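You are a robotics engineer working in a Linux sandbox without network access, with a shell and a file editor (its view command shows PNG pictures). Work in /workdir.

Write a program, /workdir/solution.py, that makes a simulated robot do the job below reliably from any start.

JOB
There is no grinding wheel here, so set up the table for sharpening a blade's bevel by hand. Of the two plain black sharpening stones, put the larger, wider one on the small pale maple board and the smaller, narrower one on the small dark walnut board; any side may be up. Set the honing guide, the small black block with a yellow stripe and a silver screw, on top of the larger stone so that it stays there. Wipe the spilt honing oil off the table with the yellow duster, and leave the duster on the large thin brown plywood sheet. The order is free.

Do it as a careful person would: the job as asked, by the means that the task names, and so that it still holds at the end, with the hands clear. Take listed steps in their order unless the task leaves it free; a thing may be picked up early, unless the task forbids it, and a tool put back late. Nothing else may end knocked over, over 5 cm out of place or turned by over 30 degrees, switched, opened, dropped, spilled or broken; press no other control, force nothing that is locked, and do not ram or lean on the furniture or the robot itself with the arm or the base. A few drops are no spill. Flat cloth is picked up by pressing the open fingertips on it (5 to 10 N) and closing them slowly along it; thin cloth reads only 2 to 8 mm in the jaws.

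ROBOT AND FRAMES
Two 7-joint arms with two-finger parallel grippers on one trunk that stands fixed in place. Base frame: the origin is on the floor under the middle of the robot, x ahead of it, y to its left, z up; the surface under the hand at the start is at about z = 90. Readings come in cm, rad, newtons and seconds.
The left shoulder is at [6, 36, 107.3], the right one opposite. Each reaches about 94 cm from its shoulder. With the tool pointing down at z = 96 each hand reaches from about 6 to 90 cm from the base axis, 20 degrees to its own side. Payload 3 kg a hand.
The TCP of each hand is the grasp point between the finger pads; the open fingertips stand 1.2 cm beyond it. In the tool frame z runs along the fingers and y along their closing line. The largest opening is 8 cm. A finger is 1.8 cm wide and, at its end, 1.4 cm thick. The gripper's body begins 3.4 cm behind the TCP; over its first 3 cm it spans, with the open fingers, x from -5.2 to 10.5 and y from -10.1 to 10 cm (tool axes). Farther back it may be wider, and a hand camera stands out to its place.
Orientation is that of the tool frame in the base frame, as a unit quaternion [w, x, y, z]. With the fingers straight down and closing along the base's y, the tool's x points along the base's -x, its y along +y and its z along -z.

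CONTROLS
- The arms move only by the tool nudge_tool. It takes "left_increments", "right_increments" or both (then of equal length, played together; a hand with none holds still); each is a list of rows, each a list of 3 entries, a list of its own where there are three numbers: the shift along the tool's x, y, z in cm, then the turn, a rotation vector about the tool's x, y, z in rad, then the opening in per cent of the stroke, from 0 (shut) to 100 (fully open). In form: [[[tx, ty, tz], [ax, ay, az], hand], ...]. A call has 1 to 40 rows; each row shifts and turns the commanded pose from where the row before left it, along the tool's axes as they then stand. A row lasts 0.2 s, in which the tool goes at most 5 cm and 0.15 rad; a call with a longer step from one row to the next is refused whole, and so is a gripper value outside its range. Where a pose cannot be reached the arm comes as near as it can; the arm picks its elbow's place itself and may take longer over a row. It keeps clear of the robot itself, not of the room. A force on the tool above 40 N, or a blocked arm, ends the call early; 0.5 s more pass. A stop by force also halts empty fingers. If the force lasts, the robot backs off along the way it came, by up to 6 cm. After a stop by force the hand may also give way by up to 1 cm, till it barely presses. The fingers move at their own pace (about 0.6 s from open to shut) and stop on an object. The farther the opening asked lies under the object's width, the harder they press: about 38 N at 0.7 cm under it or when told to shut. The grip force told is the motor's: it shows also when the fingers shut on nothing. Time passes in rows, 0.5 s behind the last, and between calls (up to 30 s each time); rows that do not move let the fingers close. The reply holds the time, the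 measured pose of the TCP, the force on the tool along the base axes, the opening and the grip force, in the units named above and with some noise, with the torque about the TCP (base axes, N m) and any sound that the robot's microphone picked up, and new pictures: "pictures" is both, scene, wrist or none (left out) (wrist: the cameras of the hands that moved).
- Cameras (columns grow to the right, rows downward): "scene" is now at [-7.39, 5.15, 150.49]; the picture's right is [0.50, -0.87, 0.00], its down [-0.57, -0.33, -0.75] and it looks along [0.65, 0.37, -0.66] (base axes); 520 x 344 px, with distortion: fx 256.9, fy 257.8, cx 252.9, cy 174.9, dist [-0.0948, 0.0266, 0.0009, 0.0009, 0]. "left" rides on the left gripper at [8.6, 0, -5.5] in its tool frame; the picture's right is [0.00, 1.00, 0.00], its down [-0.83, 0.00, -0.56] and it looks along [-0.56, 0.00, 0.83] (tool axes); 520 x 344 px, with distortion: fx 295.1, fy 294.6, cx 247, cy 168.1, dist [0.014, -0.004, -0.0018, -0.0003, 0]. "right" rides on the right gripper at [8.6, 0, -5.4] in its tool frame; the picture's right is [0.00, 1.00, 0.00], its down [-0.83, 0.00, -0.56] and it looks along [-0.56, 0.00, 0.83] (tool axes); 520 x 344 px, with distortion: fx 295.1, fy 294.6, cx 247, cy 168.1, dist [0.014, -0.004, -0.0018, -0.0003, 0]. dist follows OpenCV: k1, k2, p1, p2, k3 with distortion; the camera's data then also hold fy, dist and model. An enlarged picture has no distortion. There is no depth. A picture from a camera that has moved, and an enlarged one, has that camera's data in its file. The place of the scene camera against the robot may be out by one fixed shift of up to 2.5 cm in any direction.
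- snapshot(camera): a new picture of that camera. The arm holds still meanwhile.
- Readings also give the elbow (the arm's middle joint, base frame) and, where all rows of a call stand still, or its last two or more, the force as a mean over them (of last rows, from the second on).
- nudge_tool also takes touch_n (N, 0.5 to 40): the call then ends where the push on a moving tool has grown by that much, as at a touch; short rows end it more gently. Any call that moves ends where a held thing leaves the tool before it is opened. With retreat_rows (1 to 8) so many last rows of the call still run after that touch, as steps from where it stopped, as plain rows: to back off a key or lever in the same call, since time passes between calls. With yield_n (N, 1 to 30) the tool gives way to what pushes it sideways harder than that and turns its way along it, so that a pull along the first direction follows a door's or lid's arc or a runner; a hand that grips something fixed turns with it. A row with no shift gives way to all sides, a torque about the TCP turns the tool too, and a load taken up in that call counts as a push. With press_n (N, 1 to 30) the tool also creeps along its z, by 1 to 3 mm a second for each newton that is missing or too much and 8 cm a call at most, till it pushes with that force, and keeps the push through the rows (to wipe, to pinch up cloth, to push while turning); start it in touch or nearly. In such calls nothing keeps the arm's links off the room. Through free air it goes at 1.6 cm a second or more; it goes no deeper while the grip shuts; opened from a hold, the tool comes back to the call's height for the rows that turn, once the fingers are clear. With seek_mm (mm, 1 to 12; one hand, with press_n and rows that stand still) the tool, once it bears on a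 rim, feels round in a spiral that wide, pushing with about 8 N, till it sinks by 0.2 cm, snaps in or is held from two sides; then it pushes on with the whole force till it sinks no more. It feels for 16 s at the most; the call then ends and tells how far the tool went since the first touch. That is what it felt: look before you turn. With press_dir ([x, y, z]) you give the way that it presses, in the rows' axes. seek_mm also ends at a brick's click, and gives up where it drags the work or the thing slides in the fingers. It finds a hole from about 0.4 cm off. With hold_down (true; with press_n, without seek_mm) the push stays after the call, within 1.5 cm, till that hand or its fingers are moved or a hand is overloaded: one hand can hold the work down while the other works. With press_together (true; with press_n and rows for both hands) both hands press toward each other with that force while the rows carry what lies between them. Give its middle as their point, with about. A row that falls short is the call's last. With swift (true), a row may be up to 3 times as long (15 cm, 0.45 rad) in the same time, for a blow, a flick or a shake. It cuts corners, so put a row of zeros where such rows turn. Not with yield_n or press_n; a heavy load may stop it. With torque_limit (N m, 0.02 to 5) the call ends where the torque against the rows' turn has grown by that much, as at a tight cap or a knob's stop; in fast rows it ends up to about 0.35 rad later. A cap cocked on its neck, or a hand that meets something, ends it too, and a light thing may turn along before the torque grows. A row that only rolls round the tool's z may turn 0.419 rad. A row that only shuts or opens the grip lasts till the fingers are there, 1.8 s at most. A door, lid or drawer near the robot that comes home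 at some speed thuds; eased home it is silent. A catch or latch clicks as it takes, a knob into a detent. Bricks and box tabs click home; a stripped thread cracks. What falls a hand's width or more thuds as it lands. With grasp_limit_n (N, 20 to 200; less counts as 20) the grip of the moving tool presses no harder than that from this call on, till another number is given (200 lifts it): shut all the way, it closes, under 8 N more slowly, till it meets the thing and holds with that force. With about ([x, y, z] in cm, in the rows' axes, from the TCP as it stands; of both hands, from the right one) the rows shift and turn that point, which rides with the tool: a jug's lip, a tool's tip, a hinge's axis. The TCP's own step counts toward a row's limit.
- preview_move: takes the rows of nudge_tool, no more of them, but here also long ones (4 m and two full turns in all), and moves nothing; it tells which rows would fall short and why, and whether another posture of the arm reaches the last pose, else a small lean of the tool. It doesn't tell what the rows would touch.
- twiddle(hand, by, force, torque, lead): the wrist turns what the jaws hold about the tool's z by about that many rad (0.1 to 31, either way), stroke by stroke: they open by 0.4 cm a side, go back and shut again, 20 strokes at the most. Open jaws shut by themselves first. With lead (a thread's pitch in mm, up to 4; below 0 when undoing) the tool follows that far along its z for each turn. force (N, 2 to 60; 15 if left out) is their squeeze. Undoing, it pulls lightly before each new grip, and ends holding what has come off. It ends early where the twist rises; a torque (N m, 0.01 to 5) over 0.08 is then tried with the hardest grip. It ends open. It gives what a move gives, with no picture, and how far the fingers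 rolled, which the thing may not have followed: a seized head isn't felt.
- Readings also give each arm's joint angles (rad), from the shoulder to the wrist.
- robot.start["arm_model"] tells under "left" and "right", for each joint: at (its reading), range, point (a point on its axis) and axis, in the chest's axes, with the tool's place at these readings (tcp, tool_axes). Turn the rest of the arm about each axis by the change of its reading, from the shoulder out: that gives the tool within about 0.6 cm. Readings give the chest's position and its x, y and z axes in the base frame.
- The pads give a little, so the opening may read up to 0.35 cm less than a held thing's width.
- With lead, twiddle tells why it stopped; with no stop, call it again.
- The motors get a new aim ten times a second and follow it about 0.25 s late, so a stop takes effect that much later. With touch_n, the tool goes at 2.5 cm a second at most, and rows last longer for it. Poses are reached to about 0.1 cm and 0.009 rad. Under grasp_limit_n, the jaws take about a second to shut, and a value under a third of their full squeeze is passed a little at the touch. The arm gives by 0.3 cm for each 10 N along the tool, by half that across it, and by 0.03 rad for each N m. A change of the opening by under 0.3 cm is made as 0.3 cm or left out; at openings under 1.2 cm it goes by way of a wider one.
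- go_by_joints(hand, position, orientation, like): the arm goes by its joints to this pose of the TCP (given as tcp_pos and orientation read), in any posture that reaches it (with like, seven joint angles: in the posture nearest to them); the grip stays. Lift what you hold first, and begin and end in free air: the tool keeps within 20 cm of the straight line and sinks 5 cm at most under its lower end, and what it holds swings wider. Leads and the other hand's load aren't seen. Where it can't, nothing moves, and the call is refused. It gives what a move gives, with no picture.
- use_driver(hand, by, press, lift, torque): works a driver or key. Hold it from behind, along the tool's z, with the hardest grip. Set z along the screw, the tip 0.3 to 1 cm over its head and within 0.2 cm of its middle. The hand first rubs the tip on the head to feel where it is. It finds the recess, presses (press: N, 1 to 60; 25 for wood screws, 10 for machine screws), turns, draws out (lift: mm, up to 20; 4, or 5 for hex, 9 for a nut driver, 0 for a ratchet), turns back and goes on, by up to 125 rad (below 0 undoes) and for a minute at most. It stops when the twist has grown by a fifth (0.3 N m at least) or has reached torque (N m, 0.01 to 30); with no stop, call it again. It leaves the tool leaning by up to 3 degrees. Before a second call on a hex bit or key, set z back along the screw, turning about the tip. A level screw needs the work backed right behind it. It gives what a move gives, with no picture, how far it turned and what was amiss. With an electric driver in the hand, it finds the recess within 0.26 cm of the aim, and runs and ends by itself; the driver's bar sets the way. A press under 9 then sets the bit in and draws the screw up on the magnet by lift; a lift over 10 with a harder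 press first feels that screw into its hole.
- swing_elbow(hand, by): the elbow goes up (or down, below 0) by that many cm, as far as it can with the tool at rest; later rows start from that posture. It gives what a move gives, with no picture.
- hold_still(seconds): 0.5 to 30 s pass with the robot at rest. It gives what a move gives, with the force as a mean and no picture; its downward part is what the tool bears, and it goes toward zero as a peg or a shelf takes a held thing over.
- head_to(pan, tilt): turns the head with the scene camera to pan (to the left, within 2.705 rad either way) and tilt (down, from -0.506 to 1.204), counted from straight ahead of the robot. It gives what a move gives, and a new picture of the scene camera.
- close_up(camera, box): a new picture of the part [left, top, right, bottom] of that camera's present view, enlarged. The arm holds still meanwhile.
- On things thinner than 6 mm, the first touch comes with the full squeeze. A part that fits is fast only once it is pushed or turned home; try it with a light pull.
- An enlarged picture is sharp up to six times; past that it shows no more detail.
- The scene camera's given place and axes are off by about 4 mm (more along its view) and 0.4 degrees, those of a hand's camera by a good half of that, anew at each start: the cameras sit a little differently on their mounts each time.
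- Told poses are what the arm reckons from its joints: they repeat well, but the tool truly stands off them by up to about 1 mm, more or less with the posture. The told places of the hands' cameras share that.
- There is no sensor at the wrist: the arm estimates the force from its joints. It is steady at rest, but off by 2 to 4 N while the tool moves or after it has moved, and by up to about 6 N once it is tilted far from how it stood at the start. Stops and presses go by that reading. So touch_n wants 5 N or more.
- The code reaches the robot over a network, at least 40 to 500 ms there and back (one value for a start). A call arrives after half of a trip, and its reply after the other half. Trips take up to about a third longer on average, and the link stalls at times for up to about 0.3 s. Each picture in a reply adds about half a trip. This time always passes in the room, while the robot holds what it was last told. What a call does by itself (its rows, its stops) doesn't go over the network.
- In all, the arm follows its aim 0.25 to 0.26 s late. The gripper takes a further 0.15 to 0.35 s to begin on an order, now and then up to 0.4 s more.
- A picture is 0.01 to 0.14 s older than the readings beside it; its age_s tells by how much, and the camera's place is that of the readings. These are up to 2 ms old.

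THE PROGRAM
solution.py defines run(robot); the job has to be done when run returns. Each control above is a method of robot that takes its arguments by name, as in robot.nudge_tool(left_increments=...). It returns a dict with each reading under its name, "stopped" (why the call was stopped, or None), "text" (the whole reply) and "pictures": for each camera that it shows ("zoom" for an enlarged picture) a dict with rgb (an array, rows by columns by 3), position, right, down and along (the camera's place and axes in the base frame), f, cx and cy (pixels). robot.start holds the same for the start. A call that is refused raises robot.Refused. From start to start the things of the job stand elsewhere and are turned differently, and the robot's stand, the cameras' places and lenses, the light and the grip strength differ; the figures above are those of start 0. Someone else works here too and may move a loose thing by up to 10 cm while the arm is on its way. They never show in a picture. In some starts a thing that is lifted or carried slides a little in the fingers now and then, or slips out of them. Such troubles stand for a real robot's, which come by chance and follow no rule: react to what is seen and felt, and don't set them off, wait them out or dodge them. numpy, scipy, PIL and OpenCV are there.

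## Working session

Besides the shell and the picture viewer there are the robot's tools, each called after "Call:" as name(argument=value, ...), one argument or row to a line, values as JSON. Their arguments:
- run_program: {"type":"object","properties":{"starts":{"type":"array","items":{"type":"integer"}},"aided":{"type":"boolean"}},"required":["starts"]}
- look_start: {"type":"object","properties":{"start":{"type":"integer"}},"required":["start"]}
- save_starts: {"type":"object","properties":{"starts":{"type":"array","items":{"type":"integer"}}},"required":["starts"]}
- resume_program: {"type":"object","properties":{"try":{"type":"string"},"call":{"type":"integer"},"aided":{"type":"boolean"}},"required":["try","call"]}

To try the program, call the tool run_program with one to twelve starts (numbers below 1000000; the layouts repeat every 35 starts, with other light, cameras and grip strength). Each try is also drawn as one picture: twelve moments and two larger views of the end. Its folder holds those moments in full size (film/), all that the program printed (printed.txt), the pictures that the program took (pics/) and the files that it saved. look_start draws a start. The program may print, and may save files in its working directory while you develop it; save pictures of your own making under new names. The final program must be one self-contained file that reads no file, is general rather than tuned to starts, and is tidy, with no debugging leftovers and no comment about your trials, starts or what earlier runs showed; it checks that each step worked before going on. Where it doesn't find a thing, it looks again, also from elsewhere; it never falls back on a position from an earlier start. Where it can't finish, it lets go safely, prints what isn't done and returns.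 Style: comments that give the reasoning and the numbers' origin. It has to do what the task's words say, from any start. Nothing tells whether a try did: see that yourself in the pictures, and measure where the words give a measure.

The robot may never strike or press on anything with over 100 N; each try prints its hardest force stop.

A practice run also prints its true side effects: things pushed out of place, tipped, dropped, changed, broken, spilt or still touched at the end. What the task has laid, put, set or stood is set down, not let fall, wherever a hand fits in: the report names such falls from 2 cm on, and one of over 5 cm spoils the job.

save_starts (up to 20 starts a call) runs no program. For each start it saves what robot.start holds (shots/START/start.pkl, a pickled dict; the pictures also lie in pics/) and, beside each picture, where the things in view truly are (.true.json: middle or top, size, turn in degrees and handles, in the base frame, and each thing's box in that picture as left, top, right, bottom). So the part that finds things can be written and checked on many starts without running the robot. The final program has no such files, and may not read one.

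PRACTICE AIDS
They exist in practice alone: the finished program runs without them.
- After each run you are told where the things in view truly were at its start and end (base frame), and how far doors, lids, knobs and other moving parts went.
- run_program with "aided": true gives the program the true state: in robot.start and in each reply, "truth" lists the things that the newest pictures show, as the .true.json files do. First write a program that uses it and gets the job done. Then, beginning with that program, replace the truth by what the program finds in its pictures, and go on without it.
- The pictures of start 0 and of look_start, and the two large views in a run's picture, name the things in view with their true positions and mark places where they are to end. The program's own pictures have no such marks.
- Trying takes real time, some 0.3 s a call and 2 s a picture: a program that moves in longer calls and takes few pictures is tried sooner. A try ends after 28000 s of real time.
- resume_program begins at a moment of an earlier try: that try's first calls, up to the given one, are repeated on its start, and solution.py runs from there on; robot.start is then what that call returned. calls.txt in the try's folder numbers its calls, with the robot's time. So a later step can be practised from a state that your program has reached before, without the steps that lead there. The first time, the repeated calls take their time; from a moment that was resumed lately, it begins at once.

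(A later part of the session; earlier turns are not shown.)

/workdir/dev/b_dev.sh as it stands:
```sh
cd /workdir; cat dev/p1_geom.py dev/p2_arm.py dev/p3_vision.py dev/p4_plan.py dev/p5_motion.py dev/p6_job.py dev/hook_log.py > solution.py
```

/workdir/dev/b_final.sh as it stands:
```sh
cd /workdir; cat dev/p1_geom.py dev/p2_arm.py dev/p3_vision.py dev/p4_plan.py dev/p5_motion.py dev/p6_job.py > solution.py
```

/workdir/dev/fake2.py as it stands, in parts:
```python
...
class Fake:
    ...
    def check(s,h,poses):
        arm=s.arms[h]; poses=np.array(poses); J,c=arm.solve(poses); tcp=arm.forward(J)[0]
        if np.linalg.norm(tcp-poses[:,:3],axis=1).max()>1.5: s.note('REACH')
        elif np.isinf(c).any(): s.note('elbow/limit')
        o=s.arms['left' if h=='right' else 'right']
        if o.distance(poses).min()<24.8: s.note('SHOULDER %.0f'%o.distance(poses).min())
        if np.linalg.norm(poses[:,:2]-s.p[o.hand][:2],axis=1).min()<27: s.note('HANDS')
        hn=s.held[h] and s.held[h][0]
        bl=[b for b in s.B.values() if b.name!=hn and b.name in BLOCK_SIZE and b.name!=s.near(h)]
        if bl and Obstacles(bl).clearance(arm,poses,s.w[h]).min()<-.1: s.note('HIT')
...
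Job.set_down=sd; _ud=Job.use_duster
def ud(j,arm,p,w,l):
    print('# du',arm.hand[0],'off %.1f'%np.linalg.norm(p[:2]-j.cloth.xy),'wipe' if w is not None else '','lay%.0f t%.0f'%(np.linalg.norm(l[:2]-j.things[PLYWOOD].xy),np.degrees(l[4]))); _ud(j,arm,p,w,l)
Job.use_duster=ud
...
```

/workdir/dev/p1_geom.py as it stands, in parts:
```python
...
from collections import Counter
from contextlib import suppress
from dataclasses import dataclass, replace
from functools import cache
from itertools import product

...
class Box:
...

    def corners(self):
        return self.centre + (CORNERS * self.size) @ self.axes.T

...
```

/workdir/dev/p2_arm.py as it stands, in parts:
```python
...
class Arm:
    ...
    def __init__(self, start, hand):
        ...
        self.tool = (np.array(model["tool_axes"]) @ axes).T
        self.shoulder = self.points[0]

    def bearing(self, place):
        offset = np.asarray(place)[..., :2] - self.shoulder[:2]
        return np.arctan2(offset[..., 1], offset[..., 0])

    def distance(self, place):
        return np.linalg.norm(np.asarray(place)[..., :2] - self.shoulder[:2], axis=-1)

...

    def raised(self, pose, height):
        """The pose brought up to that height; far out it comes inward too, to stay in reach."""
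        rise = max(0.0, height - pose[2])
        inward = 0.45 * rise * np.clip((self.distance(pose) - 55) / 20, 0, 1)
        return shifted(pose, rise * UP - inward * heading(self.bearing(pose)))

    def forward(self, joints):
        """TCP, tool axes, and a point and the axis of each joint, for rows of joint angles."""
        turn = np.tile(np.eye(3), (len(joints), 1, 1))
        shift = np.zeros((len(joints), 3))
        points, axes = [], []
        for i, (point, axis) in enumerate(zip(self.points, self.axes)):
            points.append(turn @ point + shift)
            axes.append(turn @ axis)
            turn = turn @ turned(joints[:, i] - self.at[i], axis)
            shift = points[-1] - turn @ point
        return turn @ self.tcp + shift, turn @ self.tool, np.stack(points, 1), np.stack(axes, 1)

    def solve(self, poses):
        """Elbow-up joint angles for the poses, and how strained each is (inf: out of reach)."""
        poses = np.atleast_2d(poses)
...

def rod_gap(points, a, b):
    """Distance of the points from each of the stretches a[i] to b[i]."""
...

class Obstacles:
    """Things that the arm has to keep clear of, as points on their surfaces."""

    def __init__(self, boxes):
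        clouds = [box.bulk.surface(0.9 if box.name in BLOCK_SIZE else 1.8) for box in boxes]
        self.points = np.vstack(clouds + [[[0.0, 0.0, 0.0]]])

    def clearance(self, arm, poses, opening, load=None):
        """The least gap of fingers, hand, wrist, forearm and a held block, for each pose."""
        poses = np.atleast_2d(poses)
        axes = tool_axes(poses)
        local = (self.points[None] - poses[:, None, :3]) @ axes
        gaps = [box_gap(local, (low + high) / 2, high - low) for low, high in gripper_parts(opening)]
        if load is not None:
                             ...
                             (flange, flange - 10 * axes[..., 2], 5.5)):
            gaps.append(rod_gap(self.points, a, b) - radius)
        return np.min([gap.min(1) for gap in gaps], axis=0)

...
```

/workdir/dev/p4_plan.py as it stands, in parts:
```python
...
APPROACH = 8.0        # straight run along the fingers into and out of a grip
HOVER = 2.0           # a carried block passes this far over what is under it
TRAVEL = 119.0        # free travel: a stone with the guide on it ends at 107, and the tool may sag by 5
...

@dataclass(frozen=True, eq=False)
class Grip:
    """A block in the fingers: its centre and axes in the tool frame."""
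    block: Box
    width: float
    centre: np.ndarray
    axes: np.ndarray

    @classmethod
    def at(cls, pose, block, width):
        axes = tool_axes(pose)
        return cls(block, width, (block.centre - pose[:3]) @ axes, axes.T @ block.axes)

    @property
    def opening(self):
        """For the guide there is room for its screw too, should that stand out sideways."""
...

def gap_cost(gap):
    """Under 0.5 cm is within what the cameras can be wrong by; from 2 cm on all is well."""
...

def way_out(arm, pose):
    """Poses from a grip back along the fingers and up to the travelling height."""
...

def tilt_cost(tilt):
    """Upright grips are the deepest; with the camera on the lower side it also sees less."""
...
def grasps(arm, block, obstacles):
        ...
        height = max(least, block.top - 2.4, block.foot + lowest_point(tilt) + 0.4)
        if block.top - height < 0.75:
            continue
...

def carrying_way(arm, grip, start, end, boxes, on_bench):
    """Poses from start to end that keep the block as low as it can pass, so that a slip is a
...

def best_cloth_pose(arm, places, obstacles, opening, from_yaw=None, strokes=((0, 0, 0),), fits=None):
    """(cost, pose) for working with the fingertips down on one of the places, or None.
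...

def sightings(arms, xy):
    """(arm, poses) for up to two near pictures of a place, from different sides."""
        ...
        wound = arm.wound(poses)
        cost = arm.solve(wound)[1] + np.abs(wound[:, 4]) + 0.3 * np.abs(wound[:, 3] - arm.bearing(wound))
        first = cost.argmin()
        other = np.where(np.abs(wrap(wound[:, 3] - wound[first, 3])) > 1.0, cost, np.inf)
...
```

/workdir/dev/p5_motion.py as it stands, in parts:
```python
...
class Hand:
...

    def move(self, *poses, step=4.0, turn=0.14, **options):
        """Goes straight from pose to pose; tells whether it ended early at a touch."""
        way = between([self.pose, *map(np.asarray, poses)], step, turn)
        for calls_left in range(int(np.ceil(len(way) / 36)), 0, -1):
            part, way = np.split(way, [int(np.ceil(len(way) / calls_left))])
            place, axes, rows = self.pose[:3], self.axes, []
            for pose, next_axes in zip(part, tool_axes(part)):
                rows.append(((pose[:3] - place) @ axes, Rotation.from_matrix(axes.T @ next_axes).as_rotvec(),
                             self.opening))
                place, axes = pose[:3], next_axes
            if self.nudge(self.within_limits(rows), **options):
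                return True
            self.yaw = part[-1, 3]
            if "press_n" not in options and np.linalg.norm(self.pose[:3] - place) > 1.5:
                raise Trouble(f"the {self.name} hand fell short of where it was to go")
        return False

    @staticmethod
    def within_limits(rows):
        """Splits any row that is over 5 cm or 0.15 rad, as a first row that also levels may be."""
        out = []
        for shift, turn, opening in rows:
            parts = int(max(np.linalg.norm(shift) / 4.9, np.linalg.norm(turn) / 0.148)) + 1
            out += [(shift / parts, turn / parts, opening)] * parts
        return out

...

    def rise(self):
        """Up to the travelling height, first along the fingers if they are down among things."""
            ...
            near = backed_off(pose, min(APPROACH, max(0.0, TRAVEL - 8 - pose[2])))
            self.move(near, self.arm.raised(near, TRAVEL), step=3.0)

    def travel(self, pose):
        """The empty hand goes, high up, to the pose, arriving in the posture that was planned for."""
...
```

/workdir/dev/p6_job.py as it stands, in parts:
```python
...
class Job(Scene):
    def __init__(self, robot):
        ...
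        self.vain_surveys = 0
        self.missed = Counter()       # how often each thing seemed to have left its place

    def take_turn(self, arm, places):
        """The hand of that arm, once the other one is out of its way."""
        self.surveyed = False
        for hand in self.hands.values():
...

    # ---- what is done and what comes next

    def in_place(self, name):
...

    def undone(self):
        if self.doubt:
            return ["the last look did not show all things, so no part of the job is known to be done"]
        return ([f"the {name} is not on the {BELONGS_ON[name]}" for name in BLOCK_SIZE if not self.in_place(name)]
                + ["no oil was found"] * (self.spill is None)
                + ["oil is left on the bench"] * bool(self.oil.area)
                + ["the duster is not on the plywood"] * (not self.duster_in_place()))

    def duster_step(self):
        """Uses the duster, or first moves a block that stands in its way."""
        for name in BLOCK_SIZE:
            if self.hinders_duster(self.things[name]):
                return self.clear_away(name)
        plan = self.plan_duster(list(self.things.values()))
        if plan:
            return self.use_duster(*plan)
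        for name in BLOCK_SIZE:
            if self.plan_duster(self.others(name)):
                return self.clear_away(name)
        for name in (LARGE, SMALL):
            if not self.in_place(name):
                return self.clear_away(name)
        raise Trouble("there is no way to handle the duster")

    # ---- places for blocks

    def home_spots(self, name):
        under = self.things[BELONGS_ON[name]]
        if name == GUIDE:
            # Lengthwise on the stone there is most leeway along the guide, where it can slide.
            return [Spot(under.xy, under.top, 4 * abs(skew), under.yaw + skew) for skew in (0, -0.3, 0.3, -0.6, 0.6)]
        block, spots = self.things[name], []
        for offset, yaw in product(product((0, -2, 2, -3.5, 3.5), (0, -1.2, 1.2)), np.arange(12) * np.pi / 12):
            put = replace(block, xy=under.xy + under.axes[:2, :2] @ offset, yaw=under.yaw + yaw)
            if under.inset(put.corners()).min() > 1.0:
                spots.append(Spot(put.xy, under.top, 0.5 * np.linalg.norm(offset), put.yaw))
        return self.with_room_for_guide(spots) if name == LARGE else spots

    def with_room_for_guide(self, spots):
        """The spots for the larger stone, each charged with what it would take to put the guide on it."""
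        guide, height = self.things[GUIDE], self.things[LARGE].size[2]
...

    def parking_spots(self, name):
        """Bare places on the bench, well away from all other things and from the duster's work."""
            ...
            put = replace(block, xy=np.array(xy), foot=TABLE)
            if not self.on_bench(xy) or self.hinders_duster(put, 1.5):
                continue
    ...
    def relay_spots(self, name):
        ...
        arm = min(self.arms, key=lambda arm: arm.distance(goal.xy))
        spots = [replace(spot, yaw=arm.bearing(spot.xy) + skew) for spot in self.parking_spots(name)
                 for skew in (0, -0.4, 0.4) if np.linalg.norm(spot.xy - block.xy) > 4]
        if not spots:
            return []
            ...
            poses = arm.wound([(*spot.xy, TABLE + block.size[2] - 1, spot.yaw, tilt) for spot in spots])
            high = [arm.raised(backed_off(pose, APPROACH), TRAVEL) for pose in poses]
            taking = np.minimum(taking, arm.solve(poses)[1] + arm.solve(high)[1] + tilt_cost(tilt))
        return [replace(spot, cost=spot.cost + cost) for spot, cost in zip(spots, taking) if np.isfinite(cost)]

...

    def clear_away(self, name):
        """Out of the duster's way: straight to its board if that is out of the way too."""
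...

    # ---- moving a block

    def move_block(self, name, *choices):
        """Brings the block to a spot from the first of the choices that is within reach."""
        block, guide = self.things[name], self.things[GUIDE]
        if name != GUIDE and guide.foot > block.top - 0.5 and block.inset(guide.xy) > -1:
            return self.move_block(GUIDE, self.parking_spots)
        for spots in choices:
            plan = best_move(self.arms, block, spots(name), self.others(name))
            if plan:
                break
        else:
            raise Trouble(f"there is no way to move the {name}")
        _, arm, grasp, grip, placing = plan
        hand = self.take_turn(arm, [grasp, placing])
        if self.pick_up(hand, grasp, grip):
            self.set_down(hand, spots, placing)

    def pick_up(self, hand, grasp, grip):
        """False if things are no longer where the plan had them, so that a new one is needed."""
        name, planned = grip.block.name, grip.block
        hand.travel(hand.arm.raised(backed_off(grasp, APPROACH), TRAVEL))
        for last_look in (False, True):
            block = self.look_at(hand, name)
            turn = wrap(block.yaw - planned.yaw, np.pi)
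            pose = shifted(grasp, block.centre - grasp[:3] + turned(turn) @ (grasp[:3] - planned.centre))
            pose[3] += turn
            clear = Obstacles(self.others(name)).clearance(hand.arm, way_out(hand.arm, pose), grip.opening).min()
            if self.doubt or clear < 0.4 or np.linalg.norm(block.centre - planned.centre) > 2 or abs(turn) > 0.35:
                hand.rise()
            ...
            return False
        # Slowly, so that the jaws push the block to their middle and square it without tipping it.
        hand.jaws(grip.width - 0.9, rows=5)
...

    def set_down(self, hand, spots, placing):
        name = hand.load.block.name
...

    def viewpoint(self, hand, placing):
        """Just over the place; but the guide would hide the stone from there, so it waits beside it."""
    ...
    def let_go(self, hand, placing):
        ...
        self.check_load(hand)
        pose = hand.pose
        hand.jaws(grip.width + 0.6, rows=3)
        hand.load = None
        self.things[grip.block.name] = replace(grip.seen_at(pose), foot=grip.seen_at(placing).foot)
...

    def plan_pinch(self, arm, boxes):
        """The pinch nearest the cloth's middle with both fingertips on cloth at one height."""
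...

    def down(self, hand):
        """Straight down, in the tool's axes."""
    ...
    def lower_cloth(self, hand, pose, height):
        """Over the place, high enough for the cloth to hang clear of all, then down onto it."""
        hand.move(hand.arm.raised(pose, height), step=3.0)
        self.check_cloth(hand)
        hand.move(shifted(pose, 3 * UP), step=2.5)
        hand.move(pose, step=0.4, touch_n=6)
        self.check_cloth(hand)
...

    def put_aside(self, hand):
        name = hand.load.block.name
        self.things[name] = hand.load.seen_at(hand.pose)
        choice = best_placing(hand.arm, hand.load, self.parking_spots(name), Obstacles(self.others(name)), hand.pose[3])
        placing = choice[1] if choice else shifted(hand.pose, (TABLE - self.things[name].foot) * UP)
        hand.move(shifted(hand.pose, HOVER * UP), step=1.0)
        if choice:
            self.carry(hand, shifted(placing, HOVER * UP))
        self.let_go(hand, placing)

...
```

```bash
cd /workdir
cd dev && python3 - <<'E'
import re
p=open('p2_arm.py').read()
old=p[p.index("    def raised(self, pose, height):"):p.index("    def forward(self, joints):")]
new='''    def raised(self, pose, height):
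        """The pose brought up to that height, and inward as far as it must come to stay in reach.

        The wrist sits 21.2 cm behind the TCP and 8.8 cm to the side, toward the shoulder. Up to
        68.5 cm from the shoulder it leaves the elbow comfortably bent.
        """
        lifted = shifted(pose, max(0.0, height - pose[2]) * UP)
        poses = np.array([pose] + [shifted(lifted, -inward * heading(self.bearing(pose))) for inward in range(30)])
        fingers = tool_axes(pose)[:, 2]
        hub = poses[:, :3] - 21.2 * fingers - self.shoulder
        along = hub @ fingers
        stretch = np.hypot(along, np.sqrt((hub ** 2).sum(1) - along ** 2) - 8.8)
        return poses[1 + np.maximum(stretch[1:], max(68.5, stretch[0])).argmin()]

    def rising(self, pose, height):
        """The way from the pose up to that height, as nearly plumb as the reach allows."""
        levels = np.linspace(pose[2], max(height, pose[2]), int(abs(height - pose[2]) / 6) + 2)
        return [self.raised(pose, level) for level in levels]

'''
p=p.replace(old,new)
p=p.replace('''        self.shoulder = self.points[0]
''','''        self.shoulder = self.points[0]
        # The robot will not bring a hand nearer to its other arm than a ball of 14 cm radius
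        # round that shoulder and a column of 11.5 cm above it, as preview_move tells.
        levels = np.arange(-13.0, 36.0, 2.0)[:, None, None]
        radii = np.maximum(np.sqrt(np.maximum(0, 14.0 ** 2 - levels ** 2)), 11.5 * (levels > 0))
        shell = levels * UP + radii * heading(np.linspace(-np.pi / 2, np.pi / 2, 13))
        self.other_arm = shell.reshape(-1, 3) + self.shoulder * (1, -1, 1)
''')
old=p[p.index("class Obstacles:"):p.index("        gaps = [box_gap(local")]
new='''class Obstacles:
    """Things that the arm has to keep clear of, as points on their surfaces."""

    def __init__(self, boxes):
        self.clouds = [box.bulk.surface(0.9 if box.name in BLOCK_SIZE else 1.8) for box in boxes]

    def clearance(self, arm, poses, opening, load=None):
        """The least gap of fingers, hand, wrist, forearm and a held block, for each pose."""
        poses = np.atleast_2d(poses)
        axes, points = tool_axes(poses), np.vstack([arm.other_arm, *self.clouds])
        local = (points[None] - poses[:, None, :3]) @ axes
'''
p=p.replace(old,new).replace("rod_gap(self.points, a, b)","rod_gap(points, a, b)")
open('p2_arm.py','w').write(p)

p=open('p4_plan.py').read()
p=p.replace("HOVER = 2.0           # a carried block passes this far over what is under it","HOVER = 2.5           # a carried block passes this far over what is under it, should it slide a little")
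p=p.replace('''def gap_cost(gap):''','''@dataclass(frozen=True, eq=False)
class Move:
    """A plan for taking a block up and setting it down elsewhere."""
    cost: float
    arm: Arm
    grasp: np.ndarray
    grip: Grip
    placing: np.ndarray

    @property
    def result(self):
        return self.grip.seen_at(self.placing)


def gap_cost(gap):''')
old=p[p.index("def way_out"):p.index("def tilt_cost")]
new='''def way_cost(arm, way, obstacles, opening):
    """The worst strain along the poses plus the charge for the narrowest gap."""
    strain = arm.solve(way)[1].max()
    return float(strain + gap_cost(obstacles.clearance(arm, way, opening).min())) if np.isfinite(strain) else np.inf


def way_out(arm, pose):
    """Poses from a grip back along the fingers and up to the travelling height."""
    return np.vstack([pose, between([pose, *arm.rising(backed_off(pose, APPROACH), TRAVEL)], 3.0, 1)])


def moved_along(pose, old, new):
    """The pose that is to the new box what it was to the old; None if that is no small change."""
    turn = wrap(new.yaw - old.yaw, np.pi)
    if np.linalg.norm(new.centre - old.centre) > 2 or abs(turn) > 0.35:
        return None
    return np.array([*(new.centre + turned(turn) @ (pose[:3] - old.centre)), pose[3] + turn, pose[4]])


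def cheapest(arm, poses, cost, obstacles, opening, surcharge):
    """(cost, pose) of the best of many poses, or None. They are tried from the cheapest on, and
    the slow `surcharge` is only worked out for those at which the hand itself has room."""
    cost = cost + arm.solve(poses)[1]
    order = np.argsort(cost)[:np.isfinite(cost).sum()]
    best, budget = (np.inf, None), 80
    for batch in np.array_split(order, len(order) // 40 + 1):
        if not len(batch) or cost[batch[0]] >= best[0]:
            break
        bound = cost[batch] + gap_cost(obstacles.clearance(arm, poses[batch], opening))
        for i, least in zip(batch, bound):
            if least < best[0] and budget:
                budget -= 1
                best = min(best, (cost[i] + surcharge(poses[i]), poses[i]), key=lambda pair: pair[0])
    return best if best[1] is not None else None


'''
p=p.replace(old,new)
old=p[p.index("        if block.top - height < 0.75:"):p.index("def carrying_way")]
new='''        depth = block.top - height            # the fingertips go 1.2 cm deeper still
        if depth < 0.3:
            continue
        pose = arm.wound(shifted([*block.xy, height, yaw, tilt], -np.sign(tilt) * aside * heading(yaw)))
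        grip, way = Grip.at(pose, block, width), np.vstack([way_out(arm, pose), shifted(pose, (HOVER + 1) * UP)])
        cost = way_cost(arm, way, obstacles, grip.opening) + tilt_cost(tilt) + 2 * max(0.0, 1 - depth)
        if np.isfinite(cost):
            options.append((float(cost), pose, grip))
    return sorted(options, key=lambda option: option[0])


def placing_cost(arm, grip, pose, obstacles):
    """What it takes to hold the block over that place and to leave it there."""
    over = shifted(pose, HOVER * UP)
    return (way_cost(arm, np.vstack([way_out(arm, pose), shifted(over, UP)]), obstacles, grip.opening)
            + float(gap_cost(obstacles.clearance(arm, over, grip.width, grip)[0] + 0.3)))


def best_placing(arm, grip, spots, obstacles, from_yaw):
    """(cost, tool pose) for setting the gripped block down on one of the spots, or None."""
    twist = grip.level()[1]
    rows = [(*spot.xy, spot.height + grip.block.size[2] / 2, yaw, spot.cost) for spot in spots
            for yaw in (from_yaw + np.arange(12) * np.pi / 6 if spot.yaw is None
                        else spot.yaw - twist + np.arange(2) * np.pi)]
    if not rows:
        return None
    rows = np.array(rows)
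    poses = arm.wound(grip.poses(rows[:, :3], rows[:, 3]))
    return cheapest(arm, poses, rows[:, 4] + 0.25 * np.abs(poses[:, 3] - from_yaw), obstacles, grip.opening,
                    lambda pose: placing_cost(arm, grip, pose, obstacles))


def best_move(arms, block, spots, boxes, failed):
    """The Move that brings the block to one of the spots, or None. Grasps like those that have
    failed are charged more."""
    obstacles = Obstacles([box for box in boxes if box.name != block.name])
    options = [(cost + 2.5 * sum(np.all(np.abs(pose - other) < (2, 2, 2, 0.3, 0.3)) for other in failed), pose, grip, arm)
               for arm in arms if spots for cost, pose, grip in grasps(arm, block, obstacles)]
    best = None
    for cost, pose, grip, arm in sorted(options, key=lambda option: option[0]):
        if best and cost >= best.cost:
            break
        placing = best_placing(arm, grip, spots, obstacles, pose[3])
        if placing and (not best or cost + placing[0] < best.cost):
            best = Move(cost + placing[0], arm, pose, grip, placing[1])
    return best


'''
p=p.replace(old,new)
old=p[p.index("def best_cloth_pose"):p.index("def sightings")]
new='''def best_cloth_pose(arm, places, obstacles, opening, from_yaw=None, strokes=(), charge=None):
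    """(cost, pose) for working with the fingertips down on one of the places, or None.

    Each place is (x, y, height of the surface, cost). The pose has to do for all the strokes
    (offsets from it) as well; `charge` may add to the cost of each pose.
    """
    rows = np.array([(x, y, z + lowest_point(tilt), yaw, tilt, cost + 1.5 * tilt_cost(tilt))
                     for tilt in TILTS[TILTS < 0.25] for yaw in np.arange(18) * np.pi / 9
                     for x, y, z, cost in places])
    poses, cost = arm.wound(rows[:, :5]), rows[:, 5]
    if from_yaw is not None:
        cost = cost + 0.25 * np.abs(poses[:, 3] - from_yaw)
    if charge is not None:
        cost = cost + charge(poses)

    def surcharge(pose):
        way = np.vstack([pose, between(arm.rising(pose, TRAVEL + 6), 3, 1), *(shifted(pose, by) for by in strokes)])
        # Where the hand cannot stay plumb over the place, the hanging cloth trails off it.
        drift = np.linalg.norm(arm.raised(pose, pose[2] + CLOTH_RADIUS)[:2] - pose[:2])
        return way_cost(arm, way, obstacles, opening) + 0.6 * drift

    return cheapest(arm, poses, cost, obstacles, opening, surcharge)


'''
p=p.replace(old,new)
p=p.replace('''        cost = arm.solve(wound)[1] + np.abs(wound[:, 4]) + 0.3 * np.abs(wound[:, 3] - arm.bearing(wound))
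''','''        cost = (arm.solve(wound)[1] + gap_cost(Obstacles([]).clearance(arm, wound, 8.0))
                + np.abs(wound[:, 4]) + 0.3 * np.abs(wound[:, 3] - arm.bearing(wound)))
''')
open('p4_plan.py','w').write(p)

p=open('p5_motion.py').read()
old=p[p.index("    def move(self, *poses"):p.index("    @staticmethod")]
new='''    def move(self, *poses, step=4.0, turn=0.14, **options):
        """Goes straight from pose to pose; tells whether it ended early at a touch."""
        start = self.pose
        way = between([start, *map(np.asarray, poses)], step, turn)
        for part in np.array_split(way, int(np.ceil(len(way) / 36))):
            if self.play(part, **options):
                return True
            if "press_n" not in options and np.linalg.norm(self.pose[:3] - part[-1, :3]) > 1.5:
                # The way that it came is known to be free.
                passed = way[:np.linalg.norm(way[:, :3] - self.pose[:3], axis=1).argmin()]
                self.play([*passed[::-1], start][:25])
                raise Trouble(f"the {self.name} hand fell short of where it was to go")
        return False

    def play(self, poses, **options):
        place, axes, rows = self.pose[:3], self.axes, []
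        for pose, next_axes in zip(poses, tool_axes(poses)):
            rows.append(((pose[:3] - place) @ axes, Rotation.from_matrix(axes.T @ next_axes).as_rotvec(), self.opening))
            place, axes = pose[:3], next_axes
        touched = self.nudge(self.within_limits(rows), **options)
        if not touched:
            self.yaw = poses[-1][3]
        return touched

'''
p=p.replace(old,new)
p=p.replace("self.move(near, self.arm.raised(near, TRAVEL), step=3.0)","self.move(*self.arm.rising(near, TRAVEL), step=3.0)")
open('p5_motion.py','w').write(p)
E
```

```text
(no output)
```

```bash
cd /workdir/dev && python3 - <<'E'
p=open('p1_geom.py').read()
p=p.replace("from contextlib import suppress","from contextlib import contextmanager, suppress").replace("from itertools import product","from itertools import combinations, product")
p=p.replace('''    def corners(self):
''','''    def banished(self):
        """The box far away from everything, for trying plans without it."""
        return replace(self, xy=self.xy + 1000)

    def corners(self):
''')
open('p1_geom.py','w').write(p)

p=open('p2_arm.py').read()
p=p.replace('''    """Things that the arm has to keep clear of, as points on their surfaces."""

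    def __init__(self, boxes):
''','''    """Things that the arm has to keep clear of, as points on their surfaces. With some slack,
    a plan that was just good enough is not upset by a slightly different measurement."""

    def __init__(self, boxes, slack=0.0):
        self.slack = slack
''').replace("return np.min([gap.min(1) for gap in gaps], axis=0)","return np.min([gap.min(1) for gap in gaps], axis=0) + self.slack")
open('p2_arm.py','w').write(p)

p=open('p4_plan.py').read()
p=p.replace('''def gap_cost(gap):''','''@dataclass(frozen=True, eq=False)
class Dusting:
    """A plan for pinching the duster up, wiping if need be, and laying it down."""
    cost: float
    arm: Arm
    pinch: np.ndarray
    wipe: np.ndarray
    lay: np.ndarray


def gap_cost(gap):''')
open('p4_plan.py','w').write(p)

p=open('p6_job.py').read()
p=p.replace('''        self.missed = Counter()       # how often each thing seemed to have left its place
''','''        self.missed = Counter()       # how often each thing seemed to have left its place
        self.goal = None              # the thing that the last step was for
        self.tries = Counter()        # how many steps there have been for each thing
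        self.failed = []              # grasps that came to nothing
''')
p=p.replace('''    # ---- what is done and what comes next
''','''    def stayed(self, hand, name, tolerance):
        """Is the block still in its place? With the fingers about it, a picture tells no more than that."""
        known = self.things[name]
        if np.linalg.norm(self.look_at(hand, name).xy - known.xy) > tolerance:
            return False
        self.things[name] = known
        return True

    # ---- what is done and what comes next
''')
old=p[p.index("    def undone(self):"):p.index("    # ---- places for blocks")]
new='''    def undone(self):
        if self.doubt:
            return ["the last look at the bench failed, so no part of the job is known to be done"]
        return ([f"the {name} is not on the {BELONGS_ON[name]}" for name in BLOCK_SIZE if not self.in_place(name)]
                + ["no oil was found"] * (self.spill is None)
                + ["oil is left on the bench"] * bool(self.oil.area)
                + ["the duster is not on the plywood"] * (not self.duster_in_place()))

    def next_plan(self):
        """A plan for the thing begun, else for the first one that has any. A thing that keeps
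        failing lets the others go first, and is given up in the end."""
        for goal in sorted(self.to_do(), key=lambda name: (self.tries[name] // 6, name != self.goal)):
            if self.tries[goal] < 12 and (plan := self.duster_step() if goal == DUSTER else self.block_step(goal)):
                self.goal = goal
                self.tries[goal] += 1
                return plan
        return None

    @contextmanager
    def supposing(self, *boxes):
        """For looking a step ahead: meanwhile these boxes stand in for the things of their names."""
        things, self.things = self.things, {**self.things, **{box.name: box for box in boxes}}
        try:
            yield
        finally:
            self.things = things

    def plan_move(self, name, spots):
        block, guide = self.things[name], self.things[GUIDE]
        if name != GUIDE and guide.foot > block.top - 0.5 and block.inset(guide.xy) > -1:
            return None
        return best_move(self.arms, block, spots, self.others(name), self.failed)

    def enabling_move(self, name, spots, then):
        """A move of the block to one of the spots after which `then` finds a plan, or None."""
        best = (np.inf, None)
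        for _ in range(6):
            move = self.plan_move(name, spots)
            if move is None or move.cost + 3 >= best[0]:
                break
            put = move.result
            with self.supposing(put):
                if sequel := then():
                    best = min(best, (move.cost + sequel.cost, move), key=lambda pair: pair[0])
            spots = [spot for spot in spots if np.linalg.norm(spot.xy - put.xy) > 4.5
                     or spot.yaw is not None and abs(wrap(spot.yaw - put.yaw, np.pi)) > 0.5]
        return best[1]

    def block_step(self, name):
        """The move that brings the block home or else one that makes that possible: of a block in
        the way, of this one to where the other arm can take it, or of the stone that it is to go on."""
        def direct():
            return self.plan_move(name, self.home_spots(name))

        if move := direct():
            return move
        helps = []
        for other in BLOCK_SIZE:
            if other not in (name, BELONGS_ON[name]):
                with self.supposing(self.things[other].banished()):
                    if direct():
                        helps += [(other, self.home_spots)] * (other != GUIDE) + [(other, self.parking_spots)]
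        helps += [(name, self.relay_spots)] + [(LARGE, self.home_spots)] * (name == GUIDE)
        for other, spots in helps:
            if move := self.enabling_move(other, spots(other), direct):
                return move
        return None

    def duster_step(self):
        """The plan for the duster or, while blocks stand in its way, for moving one of as few of
        them as will do: straight to its board, if that is out of the way too."""
        def plan_without(names):
            with self.supposing(*(self.things[name].banished() for name in names)):
                return self.plan_duster()

        hindering = [name for name in BLOCK_SIZE if self.hinders_duster(self.things[name])]
        rest = [name for name in BLOCK_SIZE if name not in hindering]
        for away in (hindering + list(more) for count in range(4) for more in combinations(rest, count)):
            if not (plan := plan_without(away)):
                continue
            if not away:
                return plan
            for spots, name in product((self.safe_home_spots, self.parking_spots), away):
                if move := self.enabling_move(name, spots(name), lambda: plan_without(set(away) - {name})):
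                    return move
        return None

'''
p=p.replace(old,new)
p=p.replace('''            if under.inset(put.corners()).min() > 1.0:
''','''            if under.inset(put.corners()).min() > 1.0 and self.cloth.distance(put) > 1.0:
''')
p=p.replace('''    def parking_spots(self, name):''','''    def safe_home_spots(self, name):
        """The spots on a stone's board at which the duster's work will not upset it."""
        if name == GUIDE or self.cloth.distance(self.things[BELONGS_ON[name]]) < 1.0:
            return []
        return [spot for spot in self.home_spots(name)
                if not self.hinders_duster(replace(self.things[name], xy=spot.xy, yaw=spot.yaw), 1.0)]

    def parking_spots(self, name):''')
p=p.replace("            if not self.on_bench(xy) or self.hinders_duster(put, 1.5):","            if not self.on_bench(xy) or np.linalg.norm(put.xy - block.xy) < 4 or self.hinders_duster(put, 1.5):")
p=p.replace('''        spots = [replace(spot, yaw=arm.bearing(spot.xy) + skew) for spot in self.parking_spots(name)
                 for skew in (0, -0.4, 0.4) if np.linalg.norm(spot.xy - block.xy) > 4]
''','''        spots = [replace(spot, yaw=arm.bearing(spot.xy) + skew) for spot in self.parking_spots(name) for skew in (0, -0.4, 0.4)]
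''')
p=p.replace('''            high = [arm.raised(backed_off(pose, APPROACH), TRAVEL) for pose in poses]
            taking = np.minimum(taking, arm.solve(poses)[1] + arm.solve(high)[1] + tilt_cost(tilt))
''','''            taking = np.minimum(taking, arm.solve(poses)[1] + tilt_cost(tilt))
''')
old=p[p.index("    def clear_away(self, name):"):p.index("        # Slowly, so that the jaws push")]
new='''    # ---- moving a block

    def move_block(self, move):
        hand = self.take_turn(move.arm, [move.grasp, move.placing])
        self.failed.append(move.grasp)
        if self.pick_up(hand, move.grasp, move.grip):
            self.set_down(hand, move.placing)
            self.failed.pop()
        hand.rise()

    def pick_up(self, hand, grasp, grip):
        """False if things are no longer where the plan had them, so that a new one is needed."""
        name, arm = grip.block.name, hand.arm
        hand.travel(way_out(arm, grasp)[-1])
        for last_look in (False, True):
            pose = moved_along(grasp, grip.block, self.look_at(hand, name))
            if self.doubt or pose is None \\
                    or np.isinf(way_cost(arm, way_out(arm, pose), Obstacles(self.others(name), 0.2), grip.opening)):
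                return False
            if not last_look:
                hand.opening = grip.opening
                hand.move(*arm.rising(backed_off(pose, APPROACH), TRAVEL)[-2::-1], step=3.0)
        if hand.move(backed_off(pose, APPROACH - 1.5), pose, step=0.5, touch_n=8):
            raise Trouble(f"the fingers met something on their way to the {name}")
        if not self.stayed(hand, name, 0.9):
            return False
'''
p=p.replace(old,new)
old=p[p.index("    def set_down(self, hand, spots, placing):"):p.index("    def viewpoint(")]
new='''    def set_down(self, hand, placing):
        grip, name = hand.load, hand.load.block.name
        for _ in range(4):
            self.carry(hand, self.viewpoint(hand, placing))
            if grip.seen_at(placing).foot < TABLE + 0.5:
                break
            planned = self.things[BELONGS_ON[name]]
            pose = moved_along(placing, planned, self.find_support(hand))
            if pose is not None and np.isfinite(placing_cost(hand.arm, grip, pose, Obstacles(self.others(name), 0.2))):
                placing = pose
                break
            choice = best_placing(hand.arm, grip, self.home_spots(name), Obstacles(self.others(name)), placing[3])
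            if choice is None:
                raise Trouble(f"the place for the {name} is out of reach now")
            placing = choice[1]
        else:
            raise Trouble(f"the place for the {name} does not stay put")
        hand.move(shifted(placing, HOVER * UP), step=1.5, turn=0.1)
        self.check_load(hand)
        self.let_go(hand, placing)
        if not self.stayed(hand, name, 2.0):
            self.doubt = True

'''
p=p.replace(old,new)
p=p.replace('''        try:
            self.look_at(hand, name)
        except Trouble:
            hand.move(hand.arm.raised(hand.pose, hand.pose[2] + 10), step=2.0)
            self.look_at(hand, name)
''','''        try:
            return self.look_at(hand, name)
        except Trouble:
            hand.move(*hand.arm.rising(hand.pose, hand.pose[2] + 10), step=2.0)
            return self.look_at(hand, name)
''')
old=p[p.index("    def plan_pinch(self"):p.index("    def down(self, hand):")]
new='''    def plan_pinch(self, arm):
        """The pinch nearest the cloth's middle with both fingertips on cloth, best at one height."""
        boards = [self.things[name] for name in BOARD_SIZE]
        offsets = [np.zeros(2)] + [r * heading(arm.bearing(self.cloth.xy) + np.pi + a)[:2]
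                                   for r in (2, 4, 6, 8) for a in (0, -0.6, 0.6)]
        places = [(*(self.cloth.xy + d), support_height(self.cloth.xy + d, boards) + 0.3, 0.45 * np.linalg.norm(d))
                  for d in offsets]

        def charge(poses):
            feet = np.array(list(product((-1.5, 1.5), (-6.0, -4.0, 0.0, 4.0, 6.0), (0.0,))))
            feet = poses[:, None, :3] + feet @ turned(poses[:, 3]).transpose(0, 2, 1)
            bare, step = 1 - self.cloth.covers(feet).mean(1), np.ptp(support_height(feet[..., :2], boards), axis=1)
            return np.where((bare > 0.5) | (step > 0.7), np.inf, 12 * bare + 4 * step)

        in_way = [box for box in self.things.values()
                  if box.name in BLOCK_SIZE or box.name != PLYWOOD and box.inset(self.cloth.xy) < 0]
        return best_cloth_pose(arm, places, Obstacles(in_way), 8.0, charge=charge)

    def plan_laying(self, arm, from_yaw):
        """On the plywood; if that is out of this arm's reach, on the wiped place for the other one."""
        sheet = self.things[PLYWOOD]
        inward = -heading(arm.bearing(sheet.xy))[:2]
        places = [(*(sheet.xy + r * inward), sheet.top + 1.5, 0.8 * r) for r in (0, 1.5, 3)]
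        if self.spill is not None and np.linalg.norm(self.cloth.xy - self.spill.xy) > 8:
            places.append((*self.spill.xy, TABLE + 1.5, 8.0))
        return best_cloth_pose(arm, places, Obstacles(self.others(PLYWOOD)), 5.0, from_yaw)

    def plan_duster(self):
        plans = []
        for arm in self.arms:
            if not (pinch := self.plan_pinch(arm)):
                continue
            wipe = (0.0, None)
            if self.oil.area:
                reach = np.linalg.norm(self.oil.points - self.oil.xy, axis=1).max() + 2.5
                wipe = best_cloth_pose(arm, [(*self.oil.xy, TABLE + 0.8, 0)], Obstacles(self.things.values()), 1.0,
                                       pinch[1][3], reach * heading(np.arange(8) * np.pi / 4))
            if lay := wipe and self.plan_laying(arm, (pinch[1] if wipe[1] is None else wipe[1])[3]):
                plans.append(Dusting(pinch[0] + wipe[0] + lay[0], arm, pinch[1], wipe[1], lay[1]))
        return min(plans, key=lambda plan: plan.cost, default=None)

    def use_duster(self, plan):
        arm, pinch = plan.arm, plan.pinch
        hand = self.take_turn(arm, [pose for pose in (pinch, plan.wipe, plan.lay) if pose is not None])
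        hand.travel(arm.raised(pinch, TRAVEL))
        hand.jaws(8.0)
        for height in (None, pinch[2] + 14):
            if height:
                hand.move(arm.raised(pinch, height))
            if self.missed[DUSTER] < 3 and not self.duster_stayed(hand.look()):
                self.missed[DUSTER] += 1
                self.doubt = True
                return
        self.pinch_up(hand, pinch)
        # Half the cloth's diagonal hangs down, and as much more as the pinch is off its middle.
        hang = CLOTH_RADIUS + np.linalg.norm(pinch[:2] - self.cloth.xy)
        height = max(box.bulk.top for box in self.things.values()) + hang + 2
        self.lift_cloth(hand, height)
        if plan.wipe is not None:
            self.lower_cloth(hand, plan.wipe, height)
            self.wipe(hand, plan.wipe)
            self.lift_cloth(hand, height)
        self.lower_cloth(hand, plan.lay, height)
        hand.jaws(5.0, rows=3)
        hand.load = None
        hand.move(*arm.rising(hand.pose, TRAVEL + 4)[1:], step=2.5)
        self.doubt = True

'''
p=p.replace(old,new)
p=p.replace('''        pose = hand.pose
        hand.move(shifted(pose, 2 * UP), hand.arm.raised(pose, height), step=2.0)
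''','''        hand.move(*hand.arm.rising(hand.pose, height)[1:], step=2.0)
''')
p=p.replace('''        hand.move(hand.arm.raised(pose, height), step=3.0)
        self.check_cloth(hand)
        hand.move(shifted(pose, 3 * UP), step=2.5)
''','''        top, *way = hand.arm.rising(pose, height)[:0:-1]
        hand.move(top, step=3.0)
        self.check_cloth(hand)
        hand.move(*way, shifted(pose, 3 * UP), step=2.5)
''')
old=p[p.index("    def put_aside(self, hand):"):p.index("def run(robot):")]
new='''    def put_aside(self, hand):
        """Sets the held block down on a free place or, failing that, right where it is."""
        name = hand.load.block.name
        self.things[name] = hand.held
        if choice := best_placing(hand.arm, hand.load, self.parking_spots(name), Obstacles(self.others(name)), hand.pose[3]):
            with suppress(Trouble):
                self.carry(hand, shifted(choice[1], HOVER * UP))
        self.check_load(hand)
        below = support_height(hand.held.xy, self.others(name))
        self.let_go(hand, shifted(hand.pose, (below - hand.held.foot) * UP))

    def work(self):
        """Goes on till a survey shows everything done, or three of them show no way to go on."""
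        stuck = 0
        for _ in range(70):
            try:
                if self.doubt or not (self.surveyed or self.to_do()):
                    self.recover()
                    self.survey()
                if plan := self.next_plan():
                    self.move_block(plan) if isinstance(plan, Move) else self.use_duster(plan)
                elif self.surveyed and (not self.to_do() or (stuck := stuck + 1) == 3):
                    return
                else:
                    self.doubt = True
            except (Trouble, self.robot.Refused) as trouble:
                print(f"Trouble: {trouble}.")
                self.doubt = True
                if self.vain_surveys >= 5:
                    break
        with suppress(Trouble, self.robot.Refused):
            self.recover()


'''
p=p.replace(old,new)
open('p6_job.py','w').write(p)

p=open('fake2.py').read()
p=p.replace('''def ud(j,arm,p,w,l):
    print(''','''def ud(j,plan):
    arm,p,w,l=plan.arm,plan.pinch,plan.wipe,plan.lay
    print(''').replace("_ud(j,arm,p,w,l)","_ud(j,plan)")
p=p.replace("if o.distance(poses).min()<24.8: s.note('SHOULDER %.0f'%o.distance(poses).min())","if Obstacles([]).clearance(arm,poses,s.w[h]).min()<-.5: s.note('SHOULDER')")
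open('fake2.py','w').write(p)
E
grep -n "hand.opening = 8.0" p6_job.py; sh b_final.sh; python3 -m pyflakes ../solution.py; time sh par.sh fake2.py "range(20)" | cut -c1-420
```

```text
0 ok t=202 cpu=18 l la home t-22 [65. 33.] | l sm home t-0 [63. 48.] | du l off 0.0 wipe lay0 t0 | l ho home t-0 [63. 33.]
2 ok t=207 cpu=28 du l off 0.0 wipe lay0 t0 | l sm home t-22 [81.  9.] | l la home t-12 [72. -4.] | r ho home t-0 [72. -4.]
4 ok t=237 cpu=23 l la home t-31 [50. 43.] | du l off 0.0 wipe lay0 t0 | ! elbow/limit | l sm home t-22 [50. 62.] | r ho park t12 [38. 34.] | l ho home t-12 [49. 44.]
6 ok t=236 cpu=39 l sm park t-12 [57.  2.] | du l off 2.0 wipe lay0 t0 | l sm home t-31 [87.  9.] | l la home t-12 [72. -4.] | r ho home t-0 [72. -4.]
8 ok t=203 cpu=10 du l off 0.0 wipe lay0 t0 | l sm home t-31 [61. 50.] | ! REACH | l la home t-0 [57. 32.] | l ho home t-0 [57. 33.]
10 ok t=203 cpu=24 l sm home t22 [84.  8.] | du l off 0.0 wipe lay0 t0 | r la home t-12 [72. -3.] | r ho home t-12 [72. -3.]
12 ok t=202 cpu=26 l sm home t-12 [54. 53.] | du l off 0.0 wipe lay0 t0 | ! elbow/limit | l la home t-22 [38. 45.] | l ho home t-22 [37. 45.]
14 ok t=232 cpu=40 l sm park t-0 [64.  3.] | du l off 4.0 wipe lay0 t0 | l sm home t39 [88. 10.] | l la home t-22 [77.  0.] | l ho home t22 [77.  0.]
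16 ok t=203 cpu=28 r la home t-0 [ 72. -25.] | du l off 6.0 wipe lay1 t-39 | r sm home t-22 [82. -6.] | r ho home t-0 [ 72. -25.]
18 ok t=205 cpu=10 du l off 0.0 wipe lay0 t0 | l sm home t-39 [49. 60.] | l la home t-31 [59. 38.] | l ho home t-31 [58. 38.]
1 ok t=200 cpu=78 l la home t-12 [72. -4.] | l sm home t-31 [86.  8.] | du l off 0.0 wipe lay0 t0 | r ho home t-0 [72. -4.]
3 ok t=205 cpu=14 du l off 6.0 wipe lay0 t0 | l sm home t31 [85. 10.] | r la home t-0 [69.  1.] | l ho home t-0 [69.  0.]
5 ok t=201 cpu=15 l la home t-0 [64.  3.] | du l off 0.0 wipe lay0 t0 | l sm home t-39 [88.  8.] | l ho home t-0 [64.  2.]
7 ok t=200 cpu=10 du l off 0.0 wipe lay0 t0 | l sm home t-22 [62. 46.] | l la home t-12 [65. 31.] | l ho home t-0 [64. 31.]
9 ok t=205 cpu=29 du l off 0.0 wipe lay0 t0 | l sm home t-22 [83.  6.] | r la home t-0 [72. -4.] | r ho home t-0 [73. -4.]
11 ok t=201 cpu=27 l sm home t-31 [85.  8.] | du l off 0.0 wipe lay0 t0 | l la home t-0 [66. -1.] | l ho home t-0 [66. -1.]
13 ok t=203 cpu=34 r la home t-0 [ 70. -24.] | du l off 6.0 wipe lay3 t-39 | r sm home t-22 [ 79. -11.] | r ho home t-0 [ 70. -24.]
15 ok t=201 cpu=29 du l off 0.0 wipe lay0 t0 | l sm home t-22 [84.  9.] | r la home t-0 [72. -4.] | r ho home t-0 [72. -4.]
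17 ok t=200 cpu=20 du l off 0.0 wipe lay0 t0 | l sm home t-12 [78. 10.] | r la home t-0 [71. -8.] | r ho home t-0 [71. -8.]
19 ok t=252 cpu=20 du l off 6.0 wipe lay53 t0 | du r off 0.0  lay0 t0 | r sm home t-31 [83. -6.] | r la home t-31 [ 72. -26.] | r ho home t-0 [ 72. -25.]
python3.13: No module named pyflakes

real	4m34.503s
user	8m36.699s
sys	0m1.539s
```

```bash
cd /workdir/dev && python3 - <<'E'
p=open('fake2.py').read()
p=p.replace('''        if np.linalg.norm(tcp-poses[:,:3],axis=1).max()>1.5: s.note('REACH')
        elif np.isinf(c).any(): s.note('elbow/limit')''','''        if np.isinf(c).any():
            import inspect
            i=np.linalg.norm(tcp-poses[:,:3],axis=1).argmax(); e=np.linalg.norm(tcp[i]-poses[i,:3]); i=i if e>.2 else np.argmax(np.isinf(c))
            st=[fr.function for fr in inspect.stack()[1:12] if fr.function not in('call','nudge','move','play','nudge_tool','go_by_joints','check')][:2]
            el=arm.forward(J)[2][i,3]-arm.shoulder
            s.note(f"{'REACH' if e>1.5 else 'limit'} {'<'.join(st)} e{e:.1f} {poses[i].round(1).tolist()} q{J[i].round(1).tolist()} out{arm.side*el[1]:.0f}".replace(', ',','))''')
open('fake2.py','w').write(p)
E
sh par.sh fake2.py "[4,8,12]" | cut -c1-700
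```

```text
4 ok t=237 cpu=22 l la home t-31 [50. 43.] | du l off 0.0 wipe lay0 t0 | ! limit wipe<use_duster e0.0 [25.4,68.2,92.3,1.0,-0.5] q[-1.0,0.0,0.0,2.4,0.0,1.2,0.0] out8 | l sm home t-22 [50. 62.] | r ho park t12 [38. 34.] | l ho home t-12 [49. 44.]
12 ok t=202 cpu=25 l sm home t-12 [54. 53.] | du l off 0.0 wipe lay0 t0 | ! limit wipe<use_duster e0.0 [25.5,67.9,92.3,1.0,-0.5] q[-1.0,0.0,0.0,2.4,0.0,1.2,0.0] out8 | l la home t-22 [38. 45.] | l ho home t-22 [37. 45.]
8 ok t=203 cpu=10 du l off 0.0 wipe lay0 t0 | l sm home t-31 [61. 50.] | ! REACH rise<move_block e1.7 [66.2,52.1,112.5,0.2,-0.5] q[-0.3,0.7,0.0,0.8,-0.0,2.1,-0.0] out7 | l la home t-0 [57. 32.] | l ho home t-0 [57. 33.]
```

```bash
cd /workdir/dev && python3 - <<'E'
p=open('p5_motion.py').read()
old=p[p.index("    def rise(self):"):p.index("    def travel(self, pose):")]
new='''    def rise(self, among_things=False):
        """Up to the travelling height; from among things first along the fingers, as reach allows."""
        pose = self.pose
        if pose[2] < TRAVEL - 1:
            back = np.clip(TRAVEL - 8 - pose[2], 0, APPROACH) * among_things
            ways = [self.arm.rising(backed_off(pose, share * back), TRAVEL) for share in (1.0, 0.5, 0.0)]
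            self.move(*next((way for way in ways if np.isfinite(self.arm.solve(way)[1]).all()), ways[1]), step=3.0)

'''
p=p.replace(old,new)
open('p5_motion.py','w').write(p)
p=open('p6_job.py').read()
p=p.replace('''        if not self.stayed(hand, name, 0.9):
            return False
''','''        if not self.stayed(hand, name, 0.9):
            hand.move(backed_off(pose, APPROACH), step=2.0)
            return False
''')
p=p.replace('''                hand.load = None
            hand.rise()
''','''                hand.load = None
            hand.rise(among_things=True)
''')
open('p6_job.py','w').write(p)
E
sh b_dev.sh; (sh par.sh fake2.py "list(range(20,50))+list(range(1000,1040))" > /tmp/fk1.txt 2>&1 &) ; sed -n '/def recover/,/def put_aside/p' p6_job.py
```

```text
    def recover(self):
        """After any trouble: whatever is still held is set down, and both hands come up."""
        for hand in self.hands.values():
            hand.call("hold_still", seconds=0.5)
            grip = hand.load
            if isinstance(grip, Grip) and abs(hand.width - grip.width) < 1.0:
                self.put_aside(hand)
            elif grip == DUSTER and hand.width > 0.12:
                pose = hand.pose
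                hand.move(shifted(pose, (TABLE + 5 - pose[2]) * UP), step=1.0, touch_n=8)
            if hand.load is not None:
                hand.jaws(min(8.0, hand.width + FINGER_ROOM), rows=3)
                hand.load = None
            hand.rise(among_things=True)

    def put_aside(self, hand):
```

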